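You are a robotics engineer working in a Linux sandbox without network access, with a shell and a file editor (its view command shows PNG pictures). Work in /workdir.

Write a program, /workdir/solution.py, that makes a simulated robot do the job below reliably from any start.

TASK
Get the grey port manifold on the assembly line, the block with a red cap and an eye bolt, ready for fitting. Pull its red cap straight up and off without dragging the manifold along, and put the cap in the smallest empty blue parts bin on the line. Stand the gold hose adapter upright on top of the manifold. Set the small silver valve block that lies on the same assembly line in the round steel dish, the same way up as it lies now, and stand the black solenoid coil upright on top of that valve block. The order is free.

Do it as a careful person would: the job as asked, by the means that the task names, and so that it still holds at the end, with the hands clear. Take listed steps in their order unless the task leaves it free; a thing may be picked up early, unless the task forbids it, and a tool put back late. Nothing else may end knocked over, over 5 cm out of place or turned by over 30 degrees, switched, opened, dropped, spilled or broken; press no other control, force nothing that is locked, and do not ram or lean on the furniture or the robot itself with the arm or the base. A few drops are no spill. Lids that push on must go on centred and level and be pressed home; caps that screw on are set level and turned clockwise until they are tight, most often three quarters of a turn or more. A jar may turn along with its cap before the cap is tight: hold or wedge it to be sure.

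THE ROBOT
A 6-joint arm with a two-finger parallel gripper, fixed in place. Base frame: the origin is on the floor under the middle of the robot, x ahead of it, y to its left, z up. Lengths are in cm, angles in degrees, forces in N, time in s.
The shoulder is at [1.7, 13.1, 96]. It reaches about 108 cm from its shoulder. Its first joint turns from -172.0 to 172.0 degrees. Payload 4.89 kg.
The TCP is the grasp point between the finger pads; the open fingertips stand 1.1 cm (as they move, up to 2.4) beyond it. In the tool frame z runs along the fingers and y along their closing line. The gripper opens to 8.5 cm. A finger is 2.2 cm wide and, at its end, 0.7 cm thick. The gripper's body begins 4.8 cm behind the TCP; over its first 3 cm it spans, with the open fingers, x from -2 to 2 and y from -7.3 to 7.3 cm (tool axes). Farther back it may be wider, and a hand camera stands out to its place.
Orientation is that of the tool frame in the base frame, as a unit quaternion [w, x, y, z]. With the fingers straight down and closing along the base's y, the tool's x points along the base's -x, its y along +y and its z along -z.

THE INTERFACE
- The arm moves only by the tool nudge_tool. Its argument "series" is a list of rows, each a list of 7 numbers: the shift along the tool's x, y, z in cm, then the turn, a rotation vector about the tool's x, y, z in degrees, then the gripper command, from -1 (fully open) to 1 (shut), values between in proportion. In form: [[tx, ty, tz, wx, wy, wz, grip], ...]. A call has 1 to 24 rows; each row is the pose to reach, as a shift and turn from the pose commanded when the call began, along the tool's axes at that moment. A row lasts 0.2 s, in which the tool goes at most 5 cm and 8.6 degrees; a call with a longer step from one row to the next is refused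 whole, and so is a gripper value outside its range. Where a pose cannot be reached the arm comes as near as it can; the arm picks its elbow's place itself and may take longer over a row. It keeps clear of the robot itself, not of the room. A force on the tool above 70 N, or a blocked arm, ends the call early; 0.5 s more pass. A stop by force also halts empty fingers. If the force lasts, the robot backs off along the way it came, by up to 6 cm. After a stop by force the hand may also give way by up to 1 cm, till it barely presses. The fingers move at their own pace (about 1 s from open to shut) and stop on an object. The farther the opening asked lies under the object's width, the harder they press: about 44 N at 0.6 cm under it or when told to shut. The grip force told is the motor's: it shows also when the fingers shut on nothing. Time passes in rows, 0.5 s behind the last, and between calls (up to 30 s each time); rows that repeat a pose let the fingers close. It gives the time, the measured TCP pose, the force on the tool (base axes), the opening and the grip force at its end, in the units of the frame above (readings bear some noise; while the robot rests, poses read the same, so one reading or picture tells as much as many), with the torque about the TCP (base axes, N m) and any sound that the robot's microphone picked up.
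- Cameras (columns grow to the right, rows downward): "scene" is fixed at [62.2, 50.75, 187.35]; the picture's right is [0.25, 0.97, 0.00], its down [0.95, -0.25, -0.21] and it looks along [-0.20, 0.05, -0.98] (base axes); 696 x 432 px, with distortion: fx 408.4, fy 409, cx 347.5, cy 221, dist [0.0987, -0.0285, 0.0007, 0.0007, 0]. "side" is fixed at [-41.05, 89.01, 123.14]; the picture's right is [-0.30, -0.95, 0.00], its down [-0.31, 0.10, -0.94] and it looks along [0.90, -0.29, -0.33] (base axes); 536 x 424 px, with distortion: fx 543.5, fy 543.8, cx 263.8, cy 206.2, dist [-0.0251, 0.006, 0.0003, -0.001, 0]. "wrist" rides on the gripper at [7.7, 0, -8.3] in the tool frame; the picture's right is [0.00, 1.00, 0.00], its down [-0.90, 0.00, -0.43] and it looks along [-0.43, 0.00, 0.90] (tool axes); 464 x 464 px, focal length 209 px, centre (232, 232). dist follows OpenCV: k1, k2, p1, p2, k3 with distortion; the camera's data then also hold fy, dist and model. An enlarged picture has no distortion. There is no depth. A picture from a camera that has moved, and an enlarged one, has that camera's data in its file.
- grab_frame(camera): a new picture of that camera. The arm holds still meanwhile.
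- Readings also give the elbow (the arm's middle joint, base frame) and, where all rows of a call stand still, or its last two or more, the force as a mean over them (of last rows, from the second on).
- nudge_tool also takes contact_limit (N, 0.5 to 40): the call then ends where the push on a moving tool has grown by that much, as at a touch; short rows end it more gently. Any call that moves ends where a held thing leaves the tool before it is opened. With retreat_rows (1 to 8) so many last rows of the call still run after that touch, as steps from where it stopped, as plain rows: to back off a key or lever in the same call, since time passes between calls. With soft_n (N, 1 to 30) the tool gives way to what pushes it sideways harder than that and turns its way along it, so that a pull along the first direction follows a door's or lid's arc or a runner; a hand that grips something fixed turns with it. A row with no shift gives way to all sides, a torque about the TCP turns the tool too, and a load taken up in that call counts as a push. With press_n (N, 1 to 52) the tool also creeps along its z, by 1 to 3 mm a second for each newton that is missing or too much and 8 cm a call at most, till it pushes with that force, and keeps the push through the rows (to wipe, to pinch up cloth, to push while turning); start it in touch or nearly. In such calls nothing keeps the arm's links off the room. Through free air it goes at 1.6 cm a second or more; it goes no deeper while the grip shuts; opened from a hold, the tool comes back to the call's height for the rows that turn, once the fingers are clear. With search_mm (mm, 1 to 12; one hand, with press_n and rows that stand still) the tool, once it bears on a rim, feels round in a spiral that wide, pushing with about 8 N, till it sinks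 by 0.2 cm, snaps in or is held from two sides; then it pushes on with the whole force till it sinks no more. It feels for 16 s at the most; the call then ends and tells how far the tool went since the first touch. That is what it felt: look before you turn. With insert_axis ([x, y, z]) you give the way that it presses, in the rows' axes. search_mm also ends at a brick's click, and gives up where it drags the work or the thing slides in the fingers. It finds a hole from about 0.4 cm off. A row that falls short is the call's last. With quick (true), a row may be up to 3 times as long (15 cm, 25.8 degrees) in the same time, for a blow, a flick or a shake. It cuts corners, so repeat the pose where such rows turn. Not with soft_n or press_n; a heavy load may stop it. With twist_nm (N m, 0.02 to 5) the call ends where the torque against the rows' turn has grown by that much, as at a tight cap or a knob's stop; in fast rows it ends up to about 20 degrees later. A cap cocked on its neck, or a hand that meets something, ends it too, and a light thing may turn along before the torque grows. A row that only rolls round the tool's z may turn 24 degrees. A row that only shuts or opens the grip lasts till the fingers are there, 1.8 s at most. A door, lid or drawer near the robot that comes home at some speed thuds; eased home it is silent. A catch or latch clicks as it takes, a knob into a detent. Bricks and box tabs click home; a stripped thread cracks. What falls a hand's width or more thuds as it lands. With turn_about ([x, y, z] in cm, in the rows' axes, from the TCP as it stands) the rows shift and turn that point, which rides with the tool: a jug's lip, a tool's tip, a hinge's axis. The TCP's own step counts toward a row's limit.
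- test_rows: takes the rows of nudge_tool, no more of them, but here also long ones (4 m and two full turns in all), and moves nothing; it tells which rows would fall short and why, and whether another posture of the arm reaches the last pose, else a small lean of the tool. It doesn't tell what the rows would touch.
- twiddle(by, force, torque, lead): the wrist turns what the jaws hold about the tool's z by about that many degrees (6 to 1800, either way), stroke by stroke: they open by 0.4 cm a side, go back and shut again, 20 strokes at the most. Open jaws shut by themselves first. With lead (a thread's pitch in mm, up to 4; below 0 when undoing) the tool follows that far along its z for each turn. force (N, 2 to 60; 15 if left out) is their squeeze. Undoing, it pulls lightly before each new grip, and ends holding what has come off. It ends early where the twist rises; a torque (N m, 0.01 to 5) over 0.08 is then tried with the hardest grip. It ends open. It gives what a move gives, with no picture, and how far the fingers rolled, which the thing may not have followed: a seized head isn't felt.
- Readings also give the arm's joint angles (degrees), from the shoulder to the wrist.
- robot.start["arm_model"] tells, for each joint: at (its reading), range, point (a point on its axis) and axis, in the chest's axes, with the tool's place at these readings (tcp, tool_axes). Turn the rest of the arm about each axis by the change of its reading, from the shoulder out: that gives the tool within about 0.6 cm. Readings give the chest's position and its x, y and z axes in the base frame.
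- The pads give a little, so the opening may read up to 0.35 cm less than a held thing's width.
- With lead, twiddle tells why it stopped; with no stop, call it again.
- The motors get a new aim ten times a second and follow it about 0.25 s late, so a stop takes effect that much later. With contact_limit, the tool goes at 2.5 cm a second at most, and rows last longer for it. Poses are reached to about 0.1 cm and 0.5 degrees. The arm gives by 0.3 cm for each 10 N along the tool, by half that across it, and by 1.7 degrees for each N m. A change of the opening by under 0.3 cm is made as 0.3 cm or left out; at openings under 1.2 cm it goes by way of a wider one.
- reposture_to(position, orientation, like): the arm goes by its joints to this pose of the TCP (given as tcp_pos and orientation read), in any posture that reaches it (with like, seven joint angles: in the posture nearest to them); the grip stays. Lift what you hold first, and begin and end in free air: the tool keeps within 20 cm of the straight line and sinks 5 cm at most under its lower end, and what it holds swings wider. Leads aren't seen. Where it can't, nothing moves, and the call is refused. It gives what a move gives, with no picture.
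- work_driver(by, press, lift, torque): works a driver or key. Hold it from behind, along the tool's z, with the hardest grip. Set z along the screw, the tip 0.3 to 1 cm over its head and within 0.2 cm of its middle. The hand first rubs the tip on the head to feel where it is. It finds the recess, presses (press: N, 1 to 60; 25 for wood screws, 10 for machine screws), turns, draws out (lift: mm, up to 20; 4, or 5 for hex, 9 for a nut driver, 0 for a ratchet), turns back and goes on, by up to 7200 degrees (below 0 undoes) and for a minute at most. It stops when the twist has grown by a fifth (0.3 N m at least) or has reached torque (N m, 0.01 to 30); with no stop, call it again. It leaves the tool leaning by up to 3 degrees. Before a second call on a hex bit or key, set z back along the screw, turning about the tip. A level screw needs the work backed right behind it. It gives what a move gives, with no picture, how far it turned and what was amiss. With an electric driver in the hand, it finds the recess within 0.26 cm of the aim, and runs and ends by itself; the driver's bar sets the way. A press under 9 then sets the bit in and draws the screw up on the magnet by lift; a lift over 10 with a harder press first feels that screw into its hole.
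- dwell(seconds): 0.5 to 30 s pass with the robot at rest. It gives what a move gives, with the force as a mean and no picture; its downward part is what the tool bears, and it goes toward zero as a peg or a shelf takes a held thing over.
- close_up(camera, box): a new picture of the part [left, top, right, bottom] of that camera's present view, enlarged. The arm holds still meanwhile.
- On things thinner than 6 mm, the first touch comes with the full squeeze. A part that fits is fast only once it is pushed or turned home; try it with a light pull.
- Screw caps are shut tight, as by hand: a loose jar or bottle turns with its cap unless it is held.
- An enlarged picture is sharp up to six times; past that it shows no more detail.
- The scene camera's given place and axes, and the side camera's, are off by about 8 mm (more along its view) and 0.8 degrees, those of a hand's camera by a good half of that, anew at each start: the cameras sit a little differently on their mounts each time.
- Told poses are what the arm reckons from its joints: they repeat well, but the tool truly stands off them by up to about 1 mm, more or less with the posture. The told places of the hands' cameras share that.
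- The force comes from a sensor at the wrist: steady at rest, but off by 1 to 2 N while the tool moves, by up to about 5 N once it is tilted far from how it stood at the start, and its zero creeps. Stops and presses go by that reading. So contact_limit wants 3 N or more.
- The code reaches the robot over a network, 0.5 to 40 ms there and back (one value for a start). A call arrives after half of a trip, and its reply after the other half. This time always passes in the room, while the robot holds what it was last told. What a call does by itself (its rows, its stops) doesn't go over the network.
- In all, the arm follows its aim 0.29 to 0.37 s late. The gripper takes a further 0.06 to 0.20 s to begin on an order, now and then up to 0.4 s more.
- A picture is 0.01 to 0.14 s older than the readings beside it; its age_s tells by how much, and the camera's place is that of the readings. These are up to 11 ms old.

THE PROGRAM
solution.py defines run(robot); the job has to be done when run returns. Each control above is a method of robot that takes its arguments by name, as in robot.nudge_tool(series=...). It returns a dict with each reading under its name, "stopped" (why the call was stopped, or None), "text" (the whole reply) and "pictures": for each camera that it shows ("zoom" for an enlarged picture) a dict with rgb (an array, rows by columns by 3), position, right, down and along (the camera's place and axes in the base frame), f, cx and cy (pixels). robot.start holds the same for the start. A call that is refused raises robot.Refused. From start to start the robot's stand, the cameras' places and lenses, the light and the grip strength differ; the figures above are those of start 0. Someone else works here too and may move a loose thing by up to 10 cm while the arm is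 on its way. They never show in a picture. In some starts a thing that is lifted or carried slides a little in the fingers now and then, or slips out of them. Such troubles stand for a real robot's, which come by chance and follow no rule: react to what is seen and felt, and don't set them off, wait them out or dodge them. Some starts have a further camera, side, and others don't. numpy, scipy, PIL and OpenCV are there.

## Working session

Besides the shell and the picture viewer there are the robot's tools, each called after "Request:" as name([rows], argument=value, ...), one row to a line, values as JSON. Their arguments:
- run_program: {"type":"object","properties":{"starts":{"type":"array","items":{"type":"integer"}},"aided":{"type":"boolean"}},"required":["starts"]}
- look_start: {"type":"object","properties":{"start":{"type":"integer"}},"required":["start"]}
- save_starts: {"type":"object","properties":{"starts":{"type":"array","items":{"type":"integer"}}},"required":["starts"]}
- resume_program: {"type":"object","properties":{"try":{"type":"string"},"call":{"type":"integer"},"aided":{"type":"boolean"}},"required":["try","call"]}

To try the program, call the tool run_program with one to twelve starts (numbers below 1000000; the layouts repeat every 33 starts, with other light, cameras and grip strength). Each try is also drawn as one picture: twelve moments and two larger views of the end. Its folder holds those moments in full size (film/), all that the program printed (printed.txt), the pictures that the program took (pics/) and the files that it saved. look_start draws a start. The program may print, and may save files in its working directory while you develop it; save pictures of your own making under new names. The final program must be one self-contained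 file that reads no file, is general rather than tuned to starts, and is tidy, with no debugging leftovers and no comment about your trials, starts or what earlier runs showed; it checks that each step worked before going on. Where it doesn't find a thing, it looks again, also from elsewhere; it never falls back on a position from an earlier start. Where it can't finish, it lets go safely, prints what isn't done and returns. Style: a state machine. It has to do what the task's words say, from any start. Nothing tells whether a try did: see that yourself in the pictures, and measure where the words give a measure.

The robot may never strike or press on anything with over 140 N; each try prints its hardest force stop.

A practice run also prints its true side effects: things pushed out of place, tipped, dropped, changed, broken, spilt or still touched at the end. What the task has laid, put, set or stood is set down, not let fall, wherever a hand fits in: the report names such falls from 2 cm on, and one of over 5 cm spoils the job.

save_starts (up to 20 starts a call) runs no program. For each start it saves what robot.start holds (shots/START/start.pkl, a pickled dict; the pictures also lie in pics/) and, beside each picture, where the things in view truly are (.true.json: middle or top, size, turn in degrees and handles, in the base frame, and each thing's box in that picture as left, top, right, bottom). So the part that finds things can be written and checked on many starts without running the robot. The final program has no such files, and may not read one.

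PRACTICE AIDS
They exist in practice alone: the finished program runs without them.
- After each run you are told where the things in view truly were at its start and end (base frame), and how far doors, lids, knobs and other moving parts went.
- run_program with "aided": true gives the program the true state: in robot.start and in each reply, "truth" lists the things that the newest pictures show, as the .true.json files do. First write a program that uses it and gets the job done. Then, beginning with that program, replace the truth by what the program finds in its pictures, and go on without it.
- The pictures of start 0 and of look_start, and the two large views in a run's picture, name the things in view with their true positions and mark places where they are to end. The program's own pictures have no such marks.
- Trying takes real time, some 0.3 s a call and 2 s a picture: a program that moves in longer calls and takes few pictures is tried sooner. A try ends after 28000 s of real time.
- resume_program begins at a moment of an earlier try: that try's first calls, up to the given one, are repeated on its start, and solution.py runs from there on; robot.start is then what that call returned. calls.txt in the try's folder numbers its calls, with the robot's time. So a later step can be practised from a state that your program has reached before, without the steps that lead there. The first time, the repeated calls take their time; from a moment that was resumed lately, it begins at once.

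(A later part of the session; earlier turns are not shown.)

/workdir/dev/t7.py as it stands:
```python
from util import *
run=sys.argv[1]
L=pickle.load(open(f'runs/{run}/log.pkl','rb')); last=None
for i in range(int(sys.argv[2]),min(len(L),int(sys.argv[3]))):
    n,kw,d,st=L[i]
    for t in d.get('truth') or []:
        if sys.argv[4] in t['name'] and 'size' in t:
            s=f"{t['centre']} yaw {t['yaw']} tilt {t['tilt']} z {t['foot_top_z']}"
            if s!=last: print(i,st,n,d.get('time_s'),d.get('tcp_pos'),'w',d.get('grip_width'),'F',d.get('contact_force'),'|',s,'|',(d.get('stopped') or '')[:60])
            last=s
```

```bash
cd /workdir; export PYTHONPATH=/workdir/dev:$PYTHONPATH; awk '/ survey /,/ choose_bin /' runs/024_start45/events.txt | grep "coil\|survey\|!!" | cut -c1-150 | head -40; echo; grep -B22 -A22 "met something" runs/024_start47/events.txt | cut -c1-170; python3 dev/t7.py 024_start47 200 260 'valve block' | cut -c1-200
```

```text
[39] t=30.8 cpu=3 survey  tcp [33.05 61.75 99.58] ang [146.   0.   0.] w 8.53 F [ 0.1 -0.3  0.2]
    fit[46] solenoid coil v1 s 0.22 sh 1.00 ev -40 at [89.24 -8.32 77.82] yaw 30 tilt 0 err [ 40.34 -48.74  -0.18] dyaw -15 ttilt 0
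    fit[46] solenoid coil v1 s 0.16 sh 1.00 ev -60 at [109.14  11.84  77.82] yaw -62 tilt 0 err [ 59.41 -28.35  -0.18] dyaw -107 ttilt 0
    fit[46] solenoid coil v1 s 0.00 sh 0.56 ev -32 at [97.42 34.25 77.82] yaw 146 tilt 0 err [48.56 -5.15 -0.18] dyaw 101 ttilt 0
    fit[46] solenoid coil v1 s 0.00 sh 0.62 ev -44 at [96.23 31.45 77.82] yaw -128 tilt 0 err [46.56 -8.08 -0.18] dyaw -173 ttilt 0
    fit[53] solenoid coil v1 s 0.00 sh 0.70 ev -49 at [101.87  28.23  77.82] yaw 169 tilt 0 err [ 52.79 -11.08  -0.18] dyaw 124 ttilt 0
    fit[53] solenoid coil v1 s 0.00 sh 0.58 ev -48 at [102.04  28.52  77.82] yaw -14 tilt 0 err [ 52.7  -11.96  -0.18] dyaw -59 ttilt 0
    fit[53] solenoid coil v1 s 0.03 sh 0.61 ev -42 at [78.33 51.55 77.82] yaw -122 tilt 0 err [28.62 11.97 -0.18] dyaw -167 ttilt 0
    fit[53] solenoid coil v1 s 0.10 sh 0.89 ev -68 at [77.57 50.21 77.82] yaw -11 tilt 0 err [28.25  9.72 -0.18] dyaw -56 ttilt 0
    fit[61] solenoid coil v1 s 0.45 sh 1.00 ev -9 at [48.71 40.32 77.82] yaw 43 tilt 0 err [-0.08 -0.02 -0.18] dyaw -2 ttilt 0
    fit[61] solenoid coil v1 s 0.41 sh 1.00 ev -12 at [48.97 40.03 77.82] yaw 136 tilt 0 err [ 0.18  0.56 -0.18] dyaw 91 ttilt 0
    fit[61] solenoid coil v1 s 0.40 sh 1.00 ev -17 at [49.01 40.5  77.82] yaw -38 tilt 0 err [-0.56  0.12 -0.18] dyaw -83 ttilt 0
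    fit[61] solenoid coil v1 s 0.40 sh 1.00 ev -14 at [48.59 40.28 77.82] yaw -135 tilt 0 err [-1.03  0.8  -0.18] dyaw 180 ttilt 0
    fit[66] solenoid coil v1 s 0.29 sh 1.00 ev -27 at [47.53 41.35 77.82] yaw 39 tilt 0 err [-1.29  0.98 -0.18] dyaw -6 ttilt 0
    fit[66] solenoid coil v1 s 0.30 sh 1.00 ev -29 at [47.59 40.86 77.82] yaw 165 tilt 0 err [-1.45  1.53 -0.18] dyaw 120 ttilt 0
    fit[66] solenoid coil v1 s 0.26 sh 1.00 ev -30 at [47.39 41.52 77.82] yaw 98 tilt 0 err [-1.21  1.7  -0.18] dyaw 53 ttilt 0
    fit[66] solenoid coil v1 s 0.15 sh 1.00 ev -58 at [47.45 41.35 77.82] yaw -49 tilt 0 err [-2.2   1.06 -0.18] dyaw -94 ttilt 0
    fit[70] solenoid coil v1 s 0.28 sh 1.00 ev -30 at [ 31.02 106.23  77.82] yaw -156 tilt 0 err [-18.43  66.88  -0.18] dyaw 159 ttilt 0
    fit[70] solenoid coil v1 s 0.40 sh 1.00 ev -11 at [ 30.14 106.11  77.82] yaw 146 tilt 0 err [-18.72  66.71  -0.18] dyaw 101 ttilt 0
    fit[70] solenoid coil v1 s 0.39 sh 1.00 ev -15 at [ 30.84 107.01  77.82] yaw 54 tilt 0 err [-17.87  66.76  -0.18] dyaw 9 ttilt 0
    fit[70] solenoid coil v1 s 0.25 sh 1.00 ev -33 at [ 30.45 105.61  77.82] yaw 109 tilt 0 err [-18.18  65.91  -0.18] dyaw 64 ttilt 0
  !! Trouble('not found: solenoid coil')
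[73] t=65.5 cpu=19 survey  tcp [  9.51  77.68 108.32] ang [46. 10. -0.] w 8.53 F [-0.2  0.2 -0.3]
  !! Refused('-152.01533811010916 is not a number from -150 to 150')
[73] t=65.5 cpu=19 survey  tcp [  9.51  77.68 108.32] ang [46. 10. -0.] w 8.53 F [-0.2  0.2 -0.3]
    fit[115] solenoid coil v1 s 0.14 sh 1.00 ev -49 at [111.81   9.46  77.82] yaw 55 tilt 0 err [ 63.1  -30.79  -0.18] dyaw 10 ttilt 0
    fit[115] solenoid coil v1 s 0.19 sh 1.00 ev -39 at [111.8    9.5   77.82] yaw 146 tilt 0 err [ 62.94 -29.9   -0.18] dyaw 101 ttilt 0
    fit[115] solenoid coil v1 s 0.18 sh 1.00 ev -55 at [111.78   9.58  77.82] yaw -26 tilt 0 err [ 62.31 -30.86  -0.18] dyaw -71 ttilt 0
    fit[115] solenoid coil v1 s 0.09 sh 1.00 ev -71 at [111.35   8.55  77.82] yaw -120 tilt 0 err [ 61.63 -31.05  -0.18] dyaw -165 ttilt 0
    fit[120] solenoid coil v1 s 0.23 sh 1.00 ev -39 at [94.64 38.72 77.82] yaw 31 tilt 0 err [45.74 -1.7  -0.18] dyaw -14 ttilt 0
    fit[120] solenoid coil v1 s 0.29 sh 1.00 ev -31 at [97.46 39.89 77.82] yaw -151 tilt 0 err [47.97  0.51 -0.18] dyaw 164 ttilt 0
    fit[120] solenoid coil v1 s 0.33 sh 1.00 ev -24 at [97.93 40.62 77.82] yaw -173 tilt 0 err [48.66  1.32 -0.18] dyaw 142 ttilt 0
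    fit[120] solenoid coil v1 s 0.49 sh 1.00 ev -1 at [97.27 40.55 77.82] yaw -115 tilt 0 err [47.53  0.9  -0.18] dyaw -160 ttilt 0
    fit[121] solenoid coil v1 s 0.34 sh 1.00 ev -27 at [97.94 40.72 77.82] yaw -113 tilt 0 err [48.19  1.06 -0.18] dyaw -158 ttilt 0
    fit[121] solenoid coil v1 s 0.34 sh 1.00 ev -28 at [97.82 40.59 77.82] yaw -37 tilt 0 err [48.25  0.22 -0.18] dyaw -82 ttilt 0
    fit[121] solenoid coil v1 s 0.29 sh 1.00 ev -24 at [98.15 40.69 77.82] yaw 89 tilt 0 err [49.55  0.78 -0.18] dyaw 44 ttilt 0
    fit[121] solenoid coil v1 s 0.26 sh 1.00 ev -31 at [97.92 40.7  77.82] yaw 153 tilt 0 err [48.99  1.33 -0.18] dyaw 108 ttilt 0
    fit[125] solenoid coil v1 s 0.65 sh 1.00 ev 20 at [48.84 40.44 77.82] yaw 43 tilt 0 err [ 0.05  0.1  -0.18] dyaw -2 ttilt 0
    fit[125] solenoid coil v1 s 0.47 sh 1.00 ev -4 at [48.73 40.21 77.82] yaw 115 tilt 0 err [ 0.07  0.56 -0.18] dyaw 70 ttilt 0
    fit[125] solenoid coil v1 s 0.49 sh 1.00 ev -2 at [48.79 40.43 77.82] yaw -127 tilt 0 err [-0.88  0.9  -0.18] dyaw -172 ttilt 0

[203] t=180.9 cpu=33 release hose adapter tcp [64.42 20.12 87.57] ang [0. 3. 0.] w 2.07 F [0.3 0.2 0.6]
[205] t=184.7 cpu=33 locate hose adapter tcp [63.78 20.04 97.53] ang [0. 3. 0.] w 3.88 F [-0.1  0.2 -0.4]
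    fit[210] manifold v1 s 0.94 sh 1.00 ev 95 at [62.12 19.98 78.02] yaw 0 tilt 0 err [ 0.12 -0.02  0.02] dyaw 0 ttilt 0
    fit[211] hose adapter v1 s 1.00 sh 0.91 ev 72 at [64.57 20.1  83.62] yaw 60 tilt 0 err [ 0.07 -0.    0.02] dyaw 61 ttilt 0
[211] t=187.9 cpu=33 next_job hose adapter tcp [ 58.84  20.08 100.97] ang [ 0. 10. -0.] w 8.52 F [ 0.9  0.4 -0.1]
[211] t=187.9 cpu=33 locate valve block tcp [ 58.84  20.08 100.97] ang [ 0. 10. -0.] w 8.52 F [ 0.9  0.4 -0.1]
    fit[215] steel dish v1 s 1.00 sh 1.00 ev 123 at [ 56.05 -23.06  78.02] yaw 0 tilt 0 err [ 0.05 -0.06  0.02] dyaw 0 ttilt 0
    fit[219] valve block v1 s 0.94 sh 1.00 ev 130 at [ 79.41 -21.42  78.02] yaw 20 tilt 0 err [ 0.11 -0.02  0.02] dyaw 0 ttilt 0
    fit[219] valve block v1 s 0.00 sh 1.00 ev -150 at [ 79.41 -21.42  78.02] yaw -160 tilt 0 err [ 0.11 -0.02  0.02] dyaw -180 ttilt 0
[221] t=194.6 cpu=33 approach valve block tcp [ 72.17 -21.27  97.76] ang [ 0. 10. -0.] w 8.52 F [ 0.2  0.  -0.2]
    fit[225] valve block v1 s 0.98 sh 1.00 ev 125 at [ 79.55 -21.42  78.02] yaw 20 tilt 0 err [ 0.25 -0.02  0.02] dyaw 0 ttilt 0
    fit[227] valve block v1 s 0.98 sh 1.00 ev 131 at [ 79.58 -21.42  78.02] yaw 20 tilt 0 err [ 0.28 -0.02  0.02] dyaw 0 ttilt 0
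    fit[229] valve block v1 s 0.97 sh 1.00 ev 63 at [ 79.48 -21.48  78.1 ] yaw 20 tilt 0 err [ 0.18 -0.08  0.1 ] dyaw 0 ttilt 0
[229] t=205.1 cpu=34 grip valve block tcp [ 79.24 -21.48  82.53] ang [20. 45.  0.] w 7.84 F [ 3.3  0.3 -1. ]
[230] t=207.4 cpu=34 lift valve block tcp [ 79.22 -21.45  82.52] ang [20. 45.  0.] w 5.0 F [5.9 2.6 0.4]
    rate[232] regauge valve block s 0.89 sh 1.00 err [0.32 0.14 0.07] dyaw 0 ttilt 0
    fit[232] valve block v1 s 0.97 sh 0.98 ev 69 at [ 79.54 -21.5   79.75] yaw 20 tilt 1 err [ 0.21 -0.02  0.15] dyaw 0 ttilt 0
    fit[232] valve block v1 s 0.97 sh 0.98 ev 76 at [ 79.53 -21.51  79.77] yaw 20 tilt 1 err [ 0.19 -0.03  0.17] dyaw 0 ttilt 0
    fit[232] valve block v1 s 0.10 sh 0.96 ev -105 at [ 79.89 -21.38  77.64] yaw 20 tilt 5 err [ 0.8   0.19 -1.97] dyaw 0 ttilt 0
    fit[232] valve block v1 s 0.10 sh 0.96 ev -105 at [ 79.91 -21.38  77.64] yaw 20 tilt 5 err [ 0.81  0.19 -1.97] dyaw 0 ttilt 0
[232] t=209.4 cpu=34 carry valve block tcp [ 79.28 -21.49  84.14] ang [20. 45.  0.] w 5.0 F [  3.9   0.4 -12.6]
  [239] stop: stopped in row 7: the force on the tool changed by as much as was aske tcp [72.3, -21.41, 87.61] F [3.4, 0.6, -0.7]
  !! Trouble('the hand met something on its way')
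[239] t=215.2 cpu=34 recover valve block tcp [ 72.3  -21.41  87.61] ang [20. 45.  0.] w 5.03 F [ 3.4  0.6 -0.7]
[242] t=222.3 cpu=34 next_job valve block tcp [ 65.57 -23.87  94.64] ang [20. 45.  0.] w 0.0 F [ 3.8  0.8 -1.3]
[242] t=222.3 cpu=34 locate valve block tcp [ 65.57 -23.87  94.64] ang [20. 45.  0.] w 0.0 F [ 3.8  0.8 -1.3]
    fit[247] steel dish v1 s 1.00 sh 1.00 ev 127 at [ 56.06 -23.04  78.02] yaw 0 tilt 0 err [ 0.06 -0.04  0.02] dyaw 0 ttilt 0
    fit[256] valve block v2 s 0.89 sh 1.00 ev 224 at [ 73.47 -20.69  78.55] yaw 10 tilt 8 err [ 0.18 -0.02 -0.07] dyaw 0 ttilt 9
    fit[256] valve block v2 s 0.52 sh 1.00 ev 10 at [ 74.22 -20.86  78.02] yaw 10 tilt 0 err [ 0.62 -0.06 -0.58] dyaw 0 ttilt 9
    fit[256] valve block v2 s 0.62 sh 1.00 ev 72 at [ 73.53 -18.31  81.17] yaw 9 tilt 94 err [ 0.32  0.03 -0.1 ] dyaw -1 ttilt 9
    fit[256] valve block v2 s 0.47 sh 1.00 ev -15 at [ 73.85 -18.34  80.52] yaw 7 tilt 90 err [ 0.56 -0.02 -0.58] dyaw -3 ttilt 9
    fit[256] valve block v2 s 0.42 sh 1.00 ev -45 at [ 73.66 -20.77  78.58] yaw 14 tilt 7 err [ 0.17  0.29 -0.04] dyaw 4 ttilt 9
    fit[256] valve block v2 s 0.52 sh 1.00 ev 13 at [ 74.22 -20.86  78.02] yaw 10 tilt 0 err [ 0.62 -0.06 -0.58] dyaw 0 ttilt 9
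    fit[256] valve block v2 s 0.12 sh 0.70 ev -146 at [ 66.75 -22.55  77.22] yaw 176 tilt 7 err [-7.09 -1.93 -1.4 ] dyaw 166 ttilt 9
    fit[256] valve block v2 s 0.15 sh 0.80 ev -153 at [ 66.55 -22.93  78.02] yaw 170 tilt 0 err [-7.05 -2.13 -0.58] dyaw 160 ttilt 9
    fit[256] valve block v2 s 0.10 sh 1.00 ev -241 at [ 69.67 -23.94  79.91] yaw -148 tilt 90 err [-5.24 -1.01 -1.19] dyaw -158 ttilt 9
    fit[256] valve block v2 s 0.13 sh 1.00 ev -223 at [ 70.34 -23.91  81.52] yaw -51 tilt 90 err [-4.6  -1.    0.42] dyaw -61 ttilt 9
    fit[256] valve block v2 s 0.16 sh 1.00 ev -206 at [ 74.15 -18.5   77.22] yaw 52 tilt 16 err [-0.15  2.24 -1.48] dyaw 42 ttilt 9
    fit[256] valve block v2 s 0.23 sh 1.00 ev -144 at [ 73.13 -18.97  78.02] yaw 46 tilt 0 err [-0.47  1.83 -0.58] dyaw 36 ttilt 9
    fit[256] valve block v2 s 0.89 sh 1.00 ev 225 at [ 73.47 -20.69  78.55] yaw 10 tilt 8 err [ 0.18 -0.02 -0.07] dyaw 0 ttilt 9
    fit[256] valve block v2 s 0.52 sh 1.00 ev 12 at [ 74.23 -20.85  78.02] yaw 10 tilt 0 err [ 0.63 -0.05 -0.58] dyaw 0 ttilt 9
    fit[256] valve block v2 s 0.62 sh 1.00 ev 72 at [ 73.53 -18.31  81.17] yaw 9 tilt 94 err [ 0.32  0.03 -0.1 ] dyaw -1 ttilt 9
    fit[256] valve block v2 s 0.47 sh 1.00 ev -15 at [ 73.85 -18.34  80.52] yaw 7 tilt 90 err [ 0.56 -0.02 -0.58] dyaw -3 ttilt 9
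    fit[256] valve block v2 s 0.14 sh 1.00 ev -173 at [ 74.24 -23.46  81.03] yaw -169 tilt 91 err [ 0.18 -0.21 -0.1 ] dyaw -179 ttilt 9
    fit[256] valve block v2 s 0.13 sh 1.00 ev -179 at [ 74.51 -23.32  80.52] yaw -170 tilt 90 err [ 0.46 -0.06 -0.58] dyaw -180 ttilt 9
200 carry close_up None None w None F None | [79.3, -21.4, 80.5] yaw 20.0 tilt 0 z [78.0, 83.0] | 
231 lift nudge_tool 209.4 [79.28, -21.49, 84.14] w 5.0 F [3.9, 0.4, -12.6] | [79.3, -21.5, 82.1] yaw 20.0 tilt 0 z [79.6, 84.6] | 
239 carry nudge_tool 215.2 [72.3, -21.41, 87.61] w 5.03 F [3.4, 0.6, -0.7] | [73.6, -20.8, 81.1] yaw 10.0 tilt 9 z [78.0, 84.2] | stopped in row 7: the force on the tool changed by as much a
```

```bash
cd /workdir; ls; wc -l src/*.py; cat src/g_mission.py
```

```text
dev
pics
runs
shots
solution.py
src
src_v1
src_v2
src_v3
src_v4
start0
  147 src/a_head.py
  215 src/b_models.py
  272 src/c_vision.py
   98 src/d_arm.py
  149 src/e_scene.py
  210 src/f_plan.py
  483 src/g_mission.py
 1574 total


# ---------------------------------------------------------------------------------- the job

MOST_SETBACKS = 12  # in one job, before it is given up
MOST_STALLS = 3
DETOUR = 15.0       # the cost of putting a thing down on the belt to take it anew


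class State(Enum):
    FIND_MANIFOLD = auto()
    MAP_LINE = auto()
    CALIBRATE = auto()
    SURVEY = auto()
    CHOOSE_BIN = auto()
    NEXT_JOB = auto()
    LOCATE = auto()
    APPROACH = auto()
    GRIP = auto()
    LIFT = auto()
    CARRY = auto()
    SET_DOWN = auto()
    RELEASE = auto()
    RECOVER = auto()
    FINISH = auto()
    DONE = auto()


class Mission:
    """The state machine. Each state is a method that checks its work and returns the next state."""

    def __init__(self, robot):
        self.arm, self.refused = Arm(robot), robot.Refused
        self.line = self.planner = None
        self.manifold, self.cap, self.bin = Thing(MANIFOLD), Thing(CAP), Thing(None)
        self.parts = adapter, coil, block, dish = [Thing(m) for m in (ADAPTER, COIL, BLOCK, DISH)]
        uncap = Job("the red cap into the smallest empty bin", self.cap, self.bin,
                    list(itertools.product((0, -1.2, 1.2), repeat=2)), np.inf, upright=False)
        lay = Job("the valve block into the dish", block, dish, [(0, 0)], 2.2)
        self.jobs = [
            uncap,
            Job("the adapter onto the manifold", adapter, self.manifold, [(2.4, 0)], 2.0,
                after=uncap),
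            lay,
            Job("the coil onto the valve block", coil, block, [(0, 0)], 1.3, yaw_step=90,
                after=lay)]
        self.job = self.goals = self.grasp = self.goal = self.load = None
        self.blue_spots, self.failed_grips, self.way_back = [], [], []
        self.setbacks, self.failed_state = Counter(), None

    def run(self):
        state = State.FIND_MANIFOLD
        while state is not State.DONE:
            try:
                state = getattr(self, state.name.lower())()
            except (Trouble, self.refused) as trouble:
                print(f"Setback in {state.name}: {trouble}.")
                state = self.after_setback(state)
        undone = [job.words for job in self.jobs if not job.done]
        print("Not done: " + "; ".join(undone) + "." if undone else "All done.")

    def after_setback(self, state):
        self.setbacks[state] += 1
        self.failed_state = state
        if state is State.FINISH:
            return State.DONE
        if self.job:
            self.job.setbacks += 1
            if state is State.LOCATE:
                self.job.stalls += 1
                return State.NEXT_JOB
            return State.RECOVER if self.job.setbacks < MOST_SETBACKS + 4 else State.FINISH
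        if self.setbacks[state] < 3:
            return state
        without = {State.SURVEY: State.CHOOSE_BIN, State.CHOOSE_BIN: State.NEXT_JOB}
        return without.get(state, State.FINISH)

    # ------------------------------------------------------------------ looking and moving

    def follow_load(self):
        if self.load:
            self.load.pose = self.arm.pose @ self.grasp.hold

    def look(self, point=None, radius=None, at=None):
        """A view in which the hand, and the known things but the one looked at, are screens."""
        self.follow_load()
        screens = [(self.arm.pose, hand_model(round(self.arm.opening, 1)).solids[:-1])]
        screens += self.line.screens(at) if self.line else []
        return View(self.arm.picture(point, radius), self.arm.mount, screens)

    def look_at(self, thing):
        return self.look(thing.centre, thing.model.radius + 1.5, thing)

    def visit(self, poses):
        """Takes the open hand to each of the poses that it has a clear way to, and yields there."""
        self.arm.open_to(FULL_OPENING)
        for pose in poses:
            way = self.planner.route(pose)
            if way:
                self.arm.move(*way)
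                yield pose

    def travel(self, goal):
        if not list(self.visit([goal])):
            raise Trouble("there is no clear way for the hand")

    def tour(self, point, distance, stops, thing=None):
        """Visits up to so many viewpoints at that distance from the point."""
        return itertools.islice(self.visit(self.planner.viewpoints(point, distance, thing)), stops)

    def recognise(self, thing, least_score=GOOD_FIT, least_share=0.4, any_way_round=True):
        """Whether the thing shows from here where it should be; if so, its pose is refined."""
        view = self.look_at(thing)
        fits = [fit([view], thing.model, spun(thing.pose, turn(Z, yaw), thing.centre))
                for yaw in range(0, 360, thing.model.likeness if any_way_round else 360)]
        best = max(fits, key=lambda f: f.evidence + 5 * (f is fits[0]))
        if best.score < least_score or best.share < least_share:
            return False
        self.line.relocate(thing, best.pose)
        return True

    def confirm(self, thing):
        """Goes to see whether the thing is still where it was."""
        return not thing.astray and any(self.recognise(thing)
                                        for _ in self.tour(thing.centre, 27, 2, thing))

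    def seek(self, thing):
        """Searches ever wider round where the thing was, each time from another viewpoint."""
        model, views, guesses, best = thing.model, [], [], None
        reaches = (14, 14, 14, 22, 30, 45)
        for reach, _ in zip(reaches, self.tour(thing.centre, 32, len(reaches))):
            views = views[-1:] + [self.look(thing.centre, reach + 3, thing)]
            places = self.line.places(thing.centre, reach, thing)
            guesses = guesses[-6:] + search(views[-1], model, model.stances(model.ups), places)
            seen = len(views) == 2 and self.likeliest(views, thing, guesses)
            if seen:
                close = self.look(apply(seen.pose, model.middle), model.radius + 1.5, thing)
                seen = self.likeliest([views[0], close], thing, model.lookalikes(seen.pose))
            if seen and (best is None or seen.score > best.score):
                best = seen
            if best and best.score > SURE_FIT:
                break
        if best is None:
            raise Trouble(f"the {model.name} is not to be found")
        self.line.relocate(thing, best.pose)

    def likeliest(self, views, thing, guesses):
        """The best of the good fits from the guesses on, or None. Between near equals, it is the
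        one that lies as the thing would if it had toppled the way it has moved."""
        def merit(seen):
            moved = (apply(seen.pose, thing.model.middle) - thing.centre) * (1, 1, 0)
            toppled = turn(unit(np.cross(Z, moved)), min(45, 10 * norm(moved))) @ thing.pose[:3, :3]
            return seen.evidence + np.diag(toppled.T @ seen.pose[:3, :3]) @ (2, 2, 5)

        fits = [self.pin_down(views, thing, guess) for guess in guesses]
        good = [f for f in fits if f.score > GOOD_FIT and f.share > 0.35]
        return max(good, key=merit, default=None)

    def pin_down(self, views, thing, guess):
        """The fit from the guess on; the thing rests flat unless it clearly leans on something."""
        model = thing.model
        if not model.pinches:
            return fit(views, model, guess)
        leaning = fit(views, model, guess, FREE)
        floor = self.line.floor(apply(leaning.pose, [model.middle]), thing)[0]
        resting = fit(views, model, model.settled(leaning.pose, floor))
        shift, twist = apart(leaning.pose, resting.pose)
        leans = (shift > 0.7 or twist > 8) and leaning.score > resting.score + 0.08
        sunk = Thing(model, leaning.pose).foot < self.line.pose[2, 3] - 0.7
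        return leaning if leans and not sunk else resting

    def find_again(self, thing):
        """Looks for the thing where it was, then where its carrier has gone, then all round."""
        if self.confirm(thing):
            return
        for carrier in self.line.things:
            if carrier.bears(thing):
                self.find_again(carrier)
                if self.confirm(thing):
                    return
        self.seek(thing)

    # ------------------------------------------------------------------ getting to know the line

    def find_manifold(self):
        """Looks round from on high for a red spot with a manifold under it."""
        arm, tilt = self.arm, 5 + 10 * self.setbacks[State.FIND_MANIFOLD]
        height = max(arm.pose[2, 3], arm.robot.start["chest position"][2] + 22)
        arm.move(shifted(arm.pose, (height - arm.pose[2, 3]) * Z))
        arm.open_to(FULL_OPENING)
        first = heading(arm.pose[:3, 3])
        for bearing in [first] + sorted(range(-120, 121, 40), key=lambda b: abs(b - first)):
            way = [frame(hand_rotation(b, tilt), turn(Z, b) @ (55, 0, height))
                   for b in np.linspace(heading(arm.pose[:3, 3]), bearing, 6)[1:]]
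            if arm.can_follow(*way):
                arm.move(*way)
                view = self.look()
                if any(self.manifold_under(view, blob) for blob in view.blobs("red", 25)[:6]):
                    return State.MAP_LINE
        raise Trouble("no manifold with a red cap is in sight")

    def manifold_under(self, view, blob):
        """Whether a close look shows the red patch to be the manifold's cap."""
        ray, distance = view.ray(blob.mean(axis=0)), 2.9 * view.focal / np.sqrt(len(blob))
        if distance < 15 or ray[2] > -0.4:
            return False
        close = self.look(view.eye + distance * ray, 15)
        stances = [frame(s[:3, :3], -s[:3, :3] @ (PORT + CAP.middle)) for s in MANIFOLD.stances()]
        places = view.eye + np.outer(distance * np.arange(0.7, 1.5, 0.01), ray)
        fits = [fit([close], MANIFOLD, guess, UPRIGHT)
                for guess in search(close, MANIFOLD, stances, places)]
        fits = [f for f in fits if f.score > 0.7 and f.share > 0.6]
        if fits:
            self.manifold.pose = max(fits, key=lambda f: f.score).pose
        return bool(fits)

    def map_line(self):
        """Finds how the belt runs and how far back it is free, still from on high."""
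        centre, height, views = self.manifold.centre, self.arm.pose[2, 3], []
        offset = 12 + 5 * self.setbacks[State.MAP_LINE]
        for swerve in (60, 0, -60):
            place = centre - offset * turn(Z, heading(centre) + swerve)[:, 0]
            viewpoint = frame(hand_rotation(heading(centre), 5), (*place[:2], height))
            if self.arm.can_follow(viewpoint):
                self.arm.move(viewpoint)
            views.append(self.look())
        self.line = Line(views, self.manifold)
        self.planner = Planner(self.arm, self.line)
        return State.CALIBRATE

    def calibrate(self):
        """Finds how the camera truly sits on the hand, from several views of the manifold."""
        manifold = self.manifold
        if self.setbacks[State.CALIBRATE]:
            self.seek(manifold)
        views = [self.look_at(manifold) for _ in self.tour(manifold.centre, 26, 5)]
        pose = fit(views, MANIFOLD, manifold.pose, UPRIGHT, reach=1.6, calibrate=True).pose
        if len(views) < 3 or min(rate([v], MANIFOLD, pose).score for v in views) < GOOD_FIT:
            raise Trouble("the views of the manifold do not agree")
        self.arm.mount, self.line.pose[2, 3] = views[0].mount, pose[2, 3]
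        manifold.pose, self.cap.pose = pose, pose @ frame(position=PORT)
        self.line.things.append(self.cap)
        return State.SURVEY

    def survey(self):
        """Goes along the line, as far as the arm reaches, to find the other things and the bins."""
        line, again = self.line, self.setbacks[State.SURVEY]
        for point in self.sweep(again):
            view = self.look()
            for part in self.parts:
                if part not in line.things:
                    self.spot(part, view, line.places(point, 26), SURE_FIT - 0.07 * again)
            self.note_blue(view)
        missing = [part.model.name for part in self.parts if part not in line.things]
        if missing:
            raise Trouble("not found: " + ", ".join(missing))
        return State.CHOOSE_BIN

    def sweep(self, again):
        """Takes the camera from stretch to stretch of the belt, and yields the middle of each."""
        line = self.line
        for along in np.arange(-140, 140, 28) + 14 * again:
            point = apply(line.pose, (line.depth / 2, along, 0))
            viewpoint = self.arm.aimed(point, 42, line.facing + (0, 25, -25)[again], 10 + 8 * again)
            if self.planner.reachable(viewpoint):
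                yield from (point for _ in self.visit([viewpoint]))

    def spot(self, part, view, places, least_score):
        """Notes the part as found if the view suggests it and a close look bears that out."""
        guesses = search(view, part.model, part.model.stances(), places, keep=4)
        fits = sorted((fit([view], part.model, guess) for guess in guesses), key=lambda f: -f.score)
        for rough in fits[:2]:
            part.pose = rough.pose
            if rough.score > 0.45 and self.recognise(part, least_score, least_share=0.7):
                self.line.things.append(part)
                return

    def note_blue(self, view):
        for blob in view.blobs("blue", 300):
            ray = view.ray(blob.mean(axis=0))
            spot = view.eye + ray * (self.line.pose[2, 3] + 4 - view.eye[2]) / min(ray[2], -0.1)
            if 0 < apply(inverse(self.line.pose), spot)[0] < self.line.depth + 20:
                self.blue_spots.append(spot)

    def choose_bin(self):
        """Measures each blue bin, looks into it, and takes the smallest empty one."""
        if self.setbacks[State.CHOOSE_BIN]:
            self.blue_spots = []
            for _ in self.sweep(self.setbacks[State.CHOOSE_BIN]):
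                self.note_blue(self.look())
        bins, empties = [], []
        for spot in self.blue_spots:
            if all(norm(spot - other.centre) > other.model.radius for other in bins):
                views = [self.look(spot, 20) for _ in self.tour(spot, 36, 3)]
                found = measure_bin(views, spot, self.line.pose[2, 3])
                if found:
                    bins.append(found)
                    empties += [found] if looks_empty(views, found) else []
        if not empties:
            raise Trouble("there is no empty blue bin within reach")
        smallest = min(empties, key=lambda thing: thing.model.radius)
        self.bin.model, self.bin.pose = smallest.model, smallest.pose
        self.line.things += [self.bin] + [other for other in bins if other is not smallest]
        return State.NEXT_JOB

    # ------------------------------------------------------------------ moving one thing

    def next_job(self):
        """A job that has stalled waits for the others; those that are done are checked last."""
        jobs = [job for job in self.jobs
                if job.thing in self.line.things and job.carrier in self.line.things
                and (job.after is None or job.after.done or job.done) and not job.checked
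                and job.setbacks + len(job.detours) < MOST_SETBACKS and job.stalls < MOST_STALLS]
        if not jobs:
            return State.FINISH
        job = min(jobs, key=lambda job: (job.done, job.stalls))
        if job is not self.job:
            self.job, self.failed_grips = job, []
        return State.LOCATE

    def locate(self):
        """Looks at the carrier and the thing; if it is not in place, plans how to take it."""
        job, thing = self.job, self.job.thing
        job.done = False
        self.find_again(job.carrier)
        if not (job.set_down and self.recognise(thing)):
            self.find_again(thing)
        job.done = job.checked = job.set_down and job.in_place()
        if job.done:
            return State.NEXT_JOB
        if any(thing.bears(other) for other in self.line.things):
            raise Trouble(f"something stands on the {thing.model.name}")
        if job.set_down:
            job.set_down = False
            job.setbacks += 1
        self.goals = job.goals()
        self.grasp, cost = self.planner.transfer(thing, self.goals, self.failed_grips)
        bound = cost - DETOUR * (1 + len(job.detours))
        if bound > 0:
            parking = self.planner.parking(thing, [thing.centre, *job.detours])
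            grasp, _ = self.planner.transfer(thing, parking, self.failed_grips, bound)
            if grasp:
                self.goals, self.grasp = parking, grasp
                job.detours.append(thing.centre)
        if self.grasp is None:
            raise Trouble(f"there is no way to take the {thing.model.name}")
        return State.APPROACH

    def approach(self):
        """Comes in by stages, and looks at each whether the thing is still there."""
        arm, thing, grasp = self.arm, self.job.thing, self.grasp
        for job in self.jobs:
            job.checked = False
        self.travel(backed(grasp.tool(thing.pose), STAND_OFF))
        arm.open_to(min(grasp.width + TAKING_SPARE, FULL_OPENING))
        depth = fingertip(arm.opening) - apply(grasp.hold, thing.model.corners)[:, 2].min()
        for distance in (depth + 0.7, 0):
            if not self.recognise(thing, least_share=0.25, any_way_round=False):
                raise Trouble(f"the {thing.model.name} is no longer where it was")
            arm.move(backed(grasp.tool(thing.pose), distance), pace=0.5, contact_limit=5)
        seen = fit([self.look_at(thing)], thing.model, thing.pose, UPRIGHT)
        if seen.score < GOOD_FIT or apart(seen.pose, thing.pose)[0] > 1:
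            raise Trouble(f"the {thing.model.name} is not between the fingers")
        return State.GRIP

    def grip(self):
        arm = self.arm
        arm.open_to(0)
        if abs(arm.opening - self.grasp.width) > 0.8:
            self.job.thing.astray = True
            raise Trouble(f"the fingers did not close on the {self.job.thing.model.name}")
        arm.held_width, self.load = arm.opening, self.job.thing
        return State.LIFT

    def regauge(self):
        """Sees how the load sits in the fingers now, and tells how far it has slid down."""
        self.follow_load()
        thing, tool = self.load, self.arm.pose
        view, foot = self.look_at(thing), thing.foot
        best = rate([view], thing.model, thing.pose)
        for drop in (0, 0.7, 1.4, 2.1):
            guess = shifted(thing.pose, -drop * Z)
            seen = fit([view], thing.model, guess, (1, 0.1, 1, 0, 10, 0), tool[:3, :3])
            if seen.score > max(GOOD_FIT, best.score + 0.1):
                best = seen
        thing.pose, self.grasp.hold = best.pose, inverse(tool) @ best.pose
        return max(0.0, foot - thing.foot)

    def lift(self):
        """Lifts slowly and straight up, which also pulls the cap off."""
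        arm, before = self.arm, self.arm.force[2]
        arm.move(shifted(arm.pose, (2.5 if self.load is self.cap else 1.7) * Z), pace=0.25)
        if self.load is self.cap and before - arm.force[2] > 8:
            raise Trouble("the cap does not come off")
        if self.regauge() > 1.0:
            raise Trouble(f"the {self.load.model.name} slid in the fingers")
        return State.CARRY

    def carry(self):
        """Brings the thing over its goal, and sees on the way that the carrier has stayed."""
        arm, self.way_back = self.arm, []
        self.goal, _ = self.planner.best_goal(self.load, self.grasp, self.goals)
        way = self.goal is not None and self.planner.route(
            shifted(self.grasp.tool(self.goal), 2 * Z), self.load)
        if not way:
            raise Trouble(f"there is no way to set the {self.load.model.name} down")
        out, up, over, _ = way
        arm.move(out, up, pace=2.0, contact_limit=10)
        slid = self.regauge() * Z
        for waypoint in (shifted(up, slid), shifted(over, slid)):
            arm.move(waypoint, pace=2.0, contact_limit=10)
            self.way_back.insert(0, waypoint)
            self.check_carrier()
        return State.SET_DOWN

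    def check_carrier(self):
        carrier = self.goals.carrier
        if carrier is not self.line:
            seen = rate([self.look_at(carrier)], carrier.model, carrier.pose)
            if seen.share > 0.5 and seen.score < 0.5:
                raise Trouble(f"the {carrier.model.name} is no longer where it was")

    def set_down(self):
        """Lowers the thing until it touches."""
        arm, thing = self.arm, self.load
        self.regauge()
        tool, before = self.grasp.tool(self.goal), np.inf
        arm.move(shifted(tool, (arm.pose[2, 3] - tool[2, 3]) * Z), pace=1.0)
        for _ in range(4):
            if not arm.feel(shifted(tool, -1.5 * Z), pace=0.5, contact_limit=4.5):
                break
            early = arm.pose[2, 3] - tool[2, 3]
            if early < 0.4 or early > before - 0.2:     # an early touch has to repeat
                return State.RELEASE
            before = early
        raise Trouble(f"the {thing.model.name} did not touch down where it should")

    def release(self):
        self.load.pose, self.load = self.goal, None
        self.job.set_down = self.goals.carrier is self.job.carrier
        self.let_go()
        self.arm.move(backed(self.arm.pose, STAND_OFF), pace=1.0)
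        return State.LOCATE

    def let_go(self):
        self.arm.open_to(min(self.grasp.width + LEAVING_SPARE, FULL_OPENING))

    def recover(self):
        """Sets down what is held, or notes where it fell, and backs off for a fresh look."""
        arm, held = self.arm, self.arm.settle()
        if self.failed_state in (State.APPROACH, State.GRIP):
            self.failed_grips.append(self.grasp.tool(self.job.thing.pose))
        self.follow_load()
        if held and self.load and self.failed_state in (State.CARRY, State.SET_DOWN):
            arm.move(arm.pose, *self.way_back, pace=1.0)
            self.follow_load()
            if self.goals.carrier is not self.line:
                self.goals = self.planner.parking(self.load)
                return State.CARRY
        if held and self.load:
            arm.feel(shifted(arm.pose, -20 * Z), pace=0.5, contact_limit=4.5)
        if self.load:
            thing, self.load = self.load, None
            floor = self.line.floor(thing.centre[None], thing)[0]
            thing.pose, thing.astray = thing.model.settled(thing.pose, floor), True
        if held:
            self.let_go()
        outside = backed(arm.pose, STAND_OFF)
        if arm.pose[2, 3] < self.line.pose[2, 3] + 16 and arm.can_follow(outside):
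            arm.feel(outside, contact_limit=15)
        return State.NEXT_JOB

    def finish(self):
        """Takes the hand up and away from the work."""
        if self.line:
            along = apply(inverse(self.line.pose), self.arm.pose[:3, 3])[1]
            point = apply(self.line.pose, (0, along, 32))
            self.travel(frame(hand_rotation(self.line.facing, 10), point))
        return State.DONE


def run(robot):
    Mission(robot).run()
```

```bash
cd /workdir; cat src/d_arm.py; cat dev/build.sh dev/mk.sh
```

```text
# ---------------------------------------------------------------------------------- the arm

def stepping(poses, pace):
    """Poses along straight paths through these, at most the pace and 6 degrees apart. The hand
    turns the way that does not take it through facing the robot."""
    steps = []
    for pair in zip(poses, poses[1:]):
        a, b = (np.r_[pose[:3, 3], hand_angles(pose)] for pose in pair)
        for end in (a, b):
            end[3] = heading(end) + wrapped(end[3] - heading(end))
        count = int(np.ceil(max(norm((b - a)[:3]) / pace, norm((b - a)[3:]) / 6) - 0.01))
        steps += [frame(hand_rotation(*s[3:]), s[:3]) for s in np.linspace(a, b, count + 1)[1:]]
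    return steps


class Arm:
    """Works the robot's controls and keeps its latest readings."""

    def __init__(self, robot):
        self.robot = robot
        self.read(robot.start)
        self.wide = View(robot.start["pictures"]["wrist"])
        self.lens, self.mount = inverse(self.pose) @ self.wide.camera, np.eye(4)
        self.asked, self.held_width = FULL_OPENING, 0.0

    def read(self, reply):
        self.pose = frame(Rotation.from_quat(np.roll(reply["orientation"], -1)).as_matrix(),
                          reply["tcp_pos"])
        self.opening, self.force = reply["grip_width"], np.array(reply["contact_force"])
        return reply

    def rows(self, poses):
        grip = 1 - 2 * self.asked / FULL_OPENING
        return [[*step[:3, 3].tolist(), *turn_vector(step[:3, :3]).tolist(), grip]
                for step in inverse(self.pose) @ np.array(poses)]

    def can_follow(self, *poses):
        steps = stepping([self.pose, *poses], 8.0) or [self.pose]
        steps = steps[::-(len(steps) // 24 + 1)][::-1]
        return "fall short" not in self.robot.test_rows(series=self.rows(steps))["text"]

    def send(self, poses, **options):
        """Runs one series of rows, and tells whether it was stopped."""
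        reply = self.read(self.robot.nudge_tool(series=self.rows(poses), **options))
        if self.opening < 0.6 * self.held_width or "left the tool" in str(reply["stopped"]):
            raise Trouble("it slipped out of the fingers")
        if "out of reach" in reply["text"] and apart(poses[-1], self.pose)[0] > 0.8:
            raise Trouble("the arm fell short")
        return bool(reply["stopped"])

    def feel(self, *poses, pace=1.0, **options):
        """Moves through the poses until something stops the hand, and tells whether it did."""
        for _ in range(3):
            steps = stepping([self.pose, *poses], pace)
            for first in range(0, len(steps), 24):
                if self.send(steps[first:first + 24], **options):
                    return True
            shift, twist = apart(poses[-1], self.pose)
            error, poses = max(shift, twist / 5), poses[-1:]
            if error < 0.12:
                break
        if error > 0.8:
            raise Trouble("the arm did not reach its pose")
        return False

    def move(self, *poses, pace=3.0, **options):
        if self.feel(*poses, pace=pace, **options):
            raise Trouble("the hand met something on its way")

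    def open_to(self, width):
        if abs(width - self.asked) > 0.1:
            self.asked, self.held_width = width, 0.0
            self.send([self.pose])

    def settle(self):
        """Lets what is falling come to rest, and tells whether the fingers hold anything."""
        self.read(self.robot.dwell(seconds=2.0))
        self.held_width = self.opening if self.asked == 0 and self.opening > 0.5 else 0.0
        return bool(self.held_width)

    def aimed(self, point, distance, yaw, tilt):
        """The hand's pose with the point that far from the camera, a little above the fingers."""
        rotation = hand_rotation(yaw, tilt)
        return frame(rotation, point - rotation @ apply(self.lens, distance * unit(Z - 0.15 * Y)))

    def picture(self, point=None, radius=None):
        """The wrist camera's whole picture, or its part round a point, enlarged."""
        if point is None:
            return self.robot.grab_frame(camera="wrist")["pictures"]["wrist"]
        self.wide.told = self.pose @ self.lens @ self.mount
        pixels = self.wide.project(point + radius * unit(lattice(*[(-1, 0, 1)] * 3)))
        low, high, size = pixels.min(axis=0), pixels.max(axis=0), self.wide.size.min()
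        side = int(np.clip((high - low).max(), size / 6 + 1, size))
        corner = np.clip((low + high - side) / 2, 0, self.wide.size - side).astype(int)
        box = [*corner.tolist(), *(corner + side).tolist()]
        return self.robot.close_up(camera="wrist", box=box)["pictures"]["zoom"]
#!/bin/bash
cd /workdir; cat src/[a-y]_*.py > dev/sol.py
#!/bin/bash
# mk.sh [extra hook file]: development build with recorder
cd /workdir; dev/build.sh; cat dev/sol.py dev/wrap.py $1 > solution.py; python3 -c "import solution"; wc -l dev/sol.py
```

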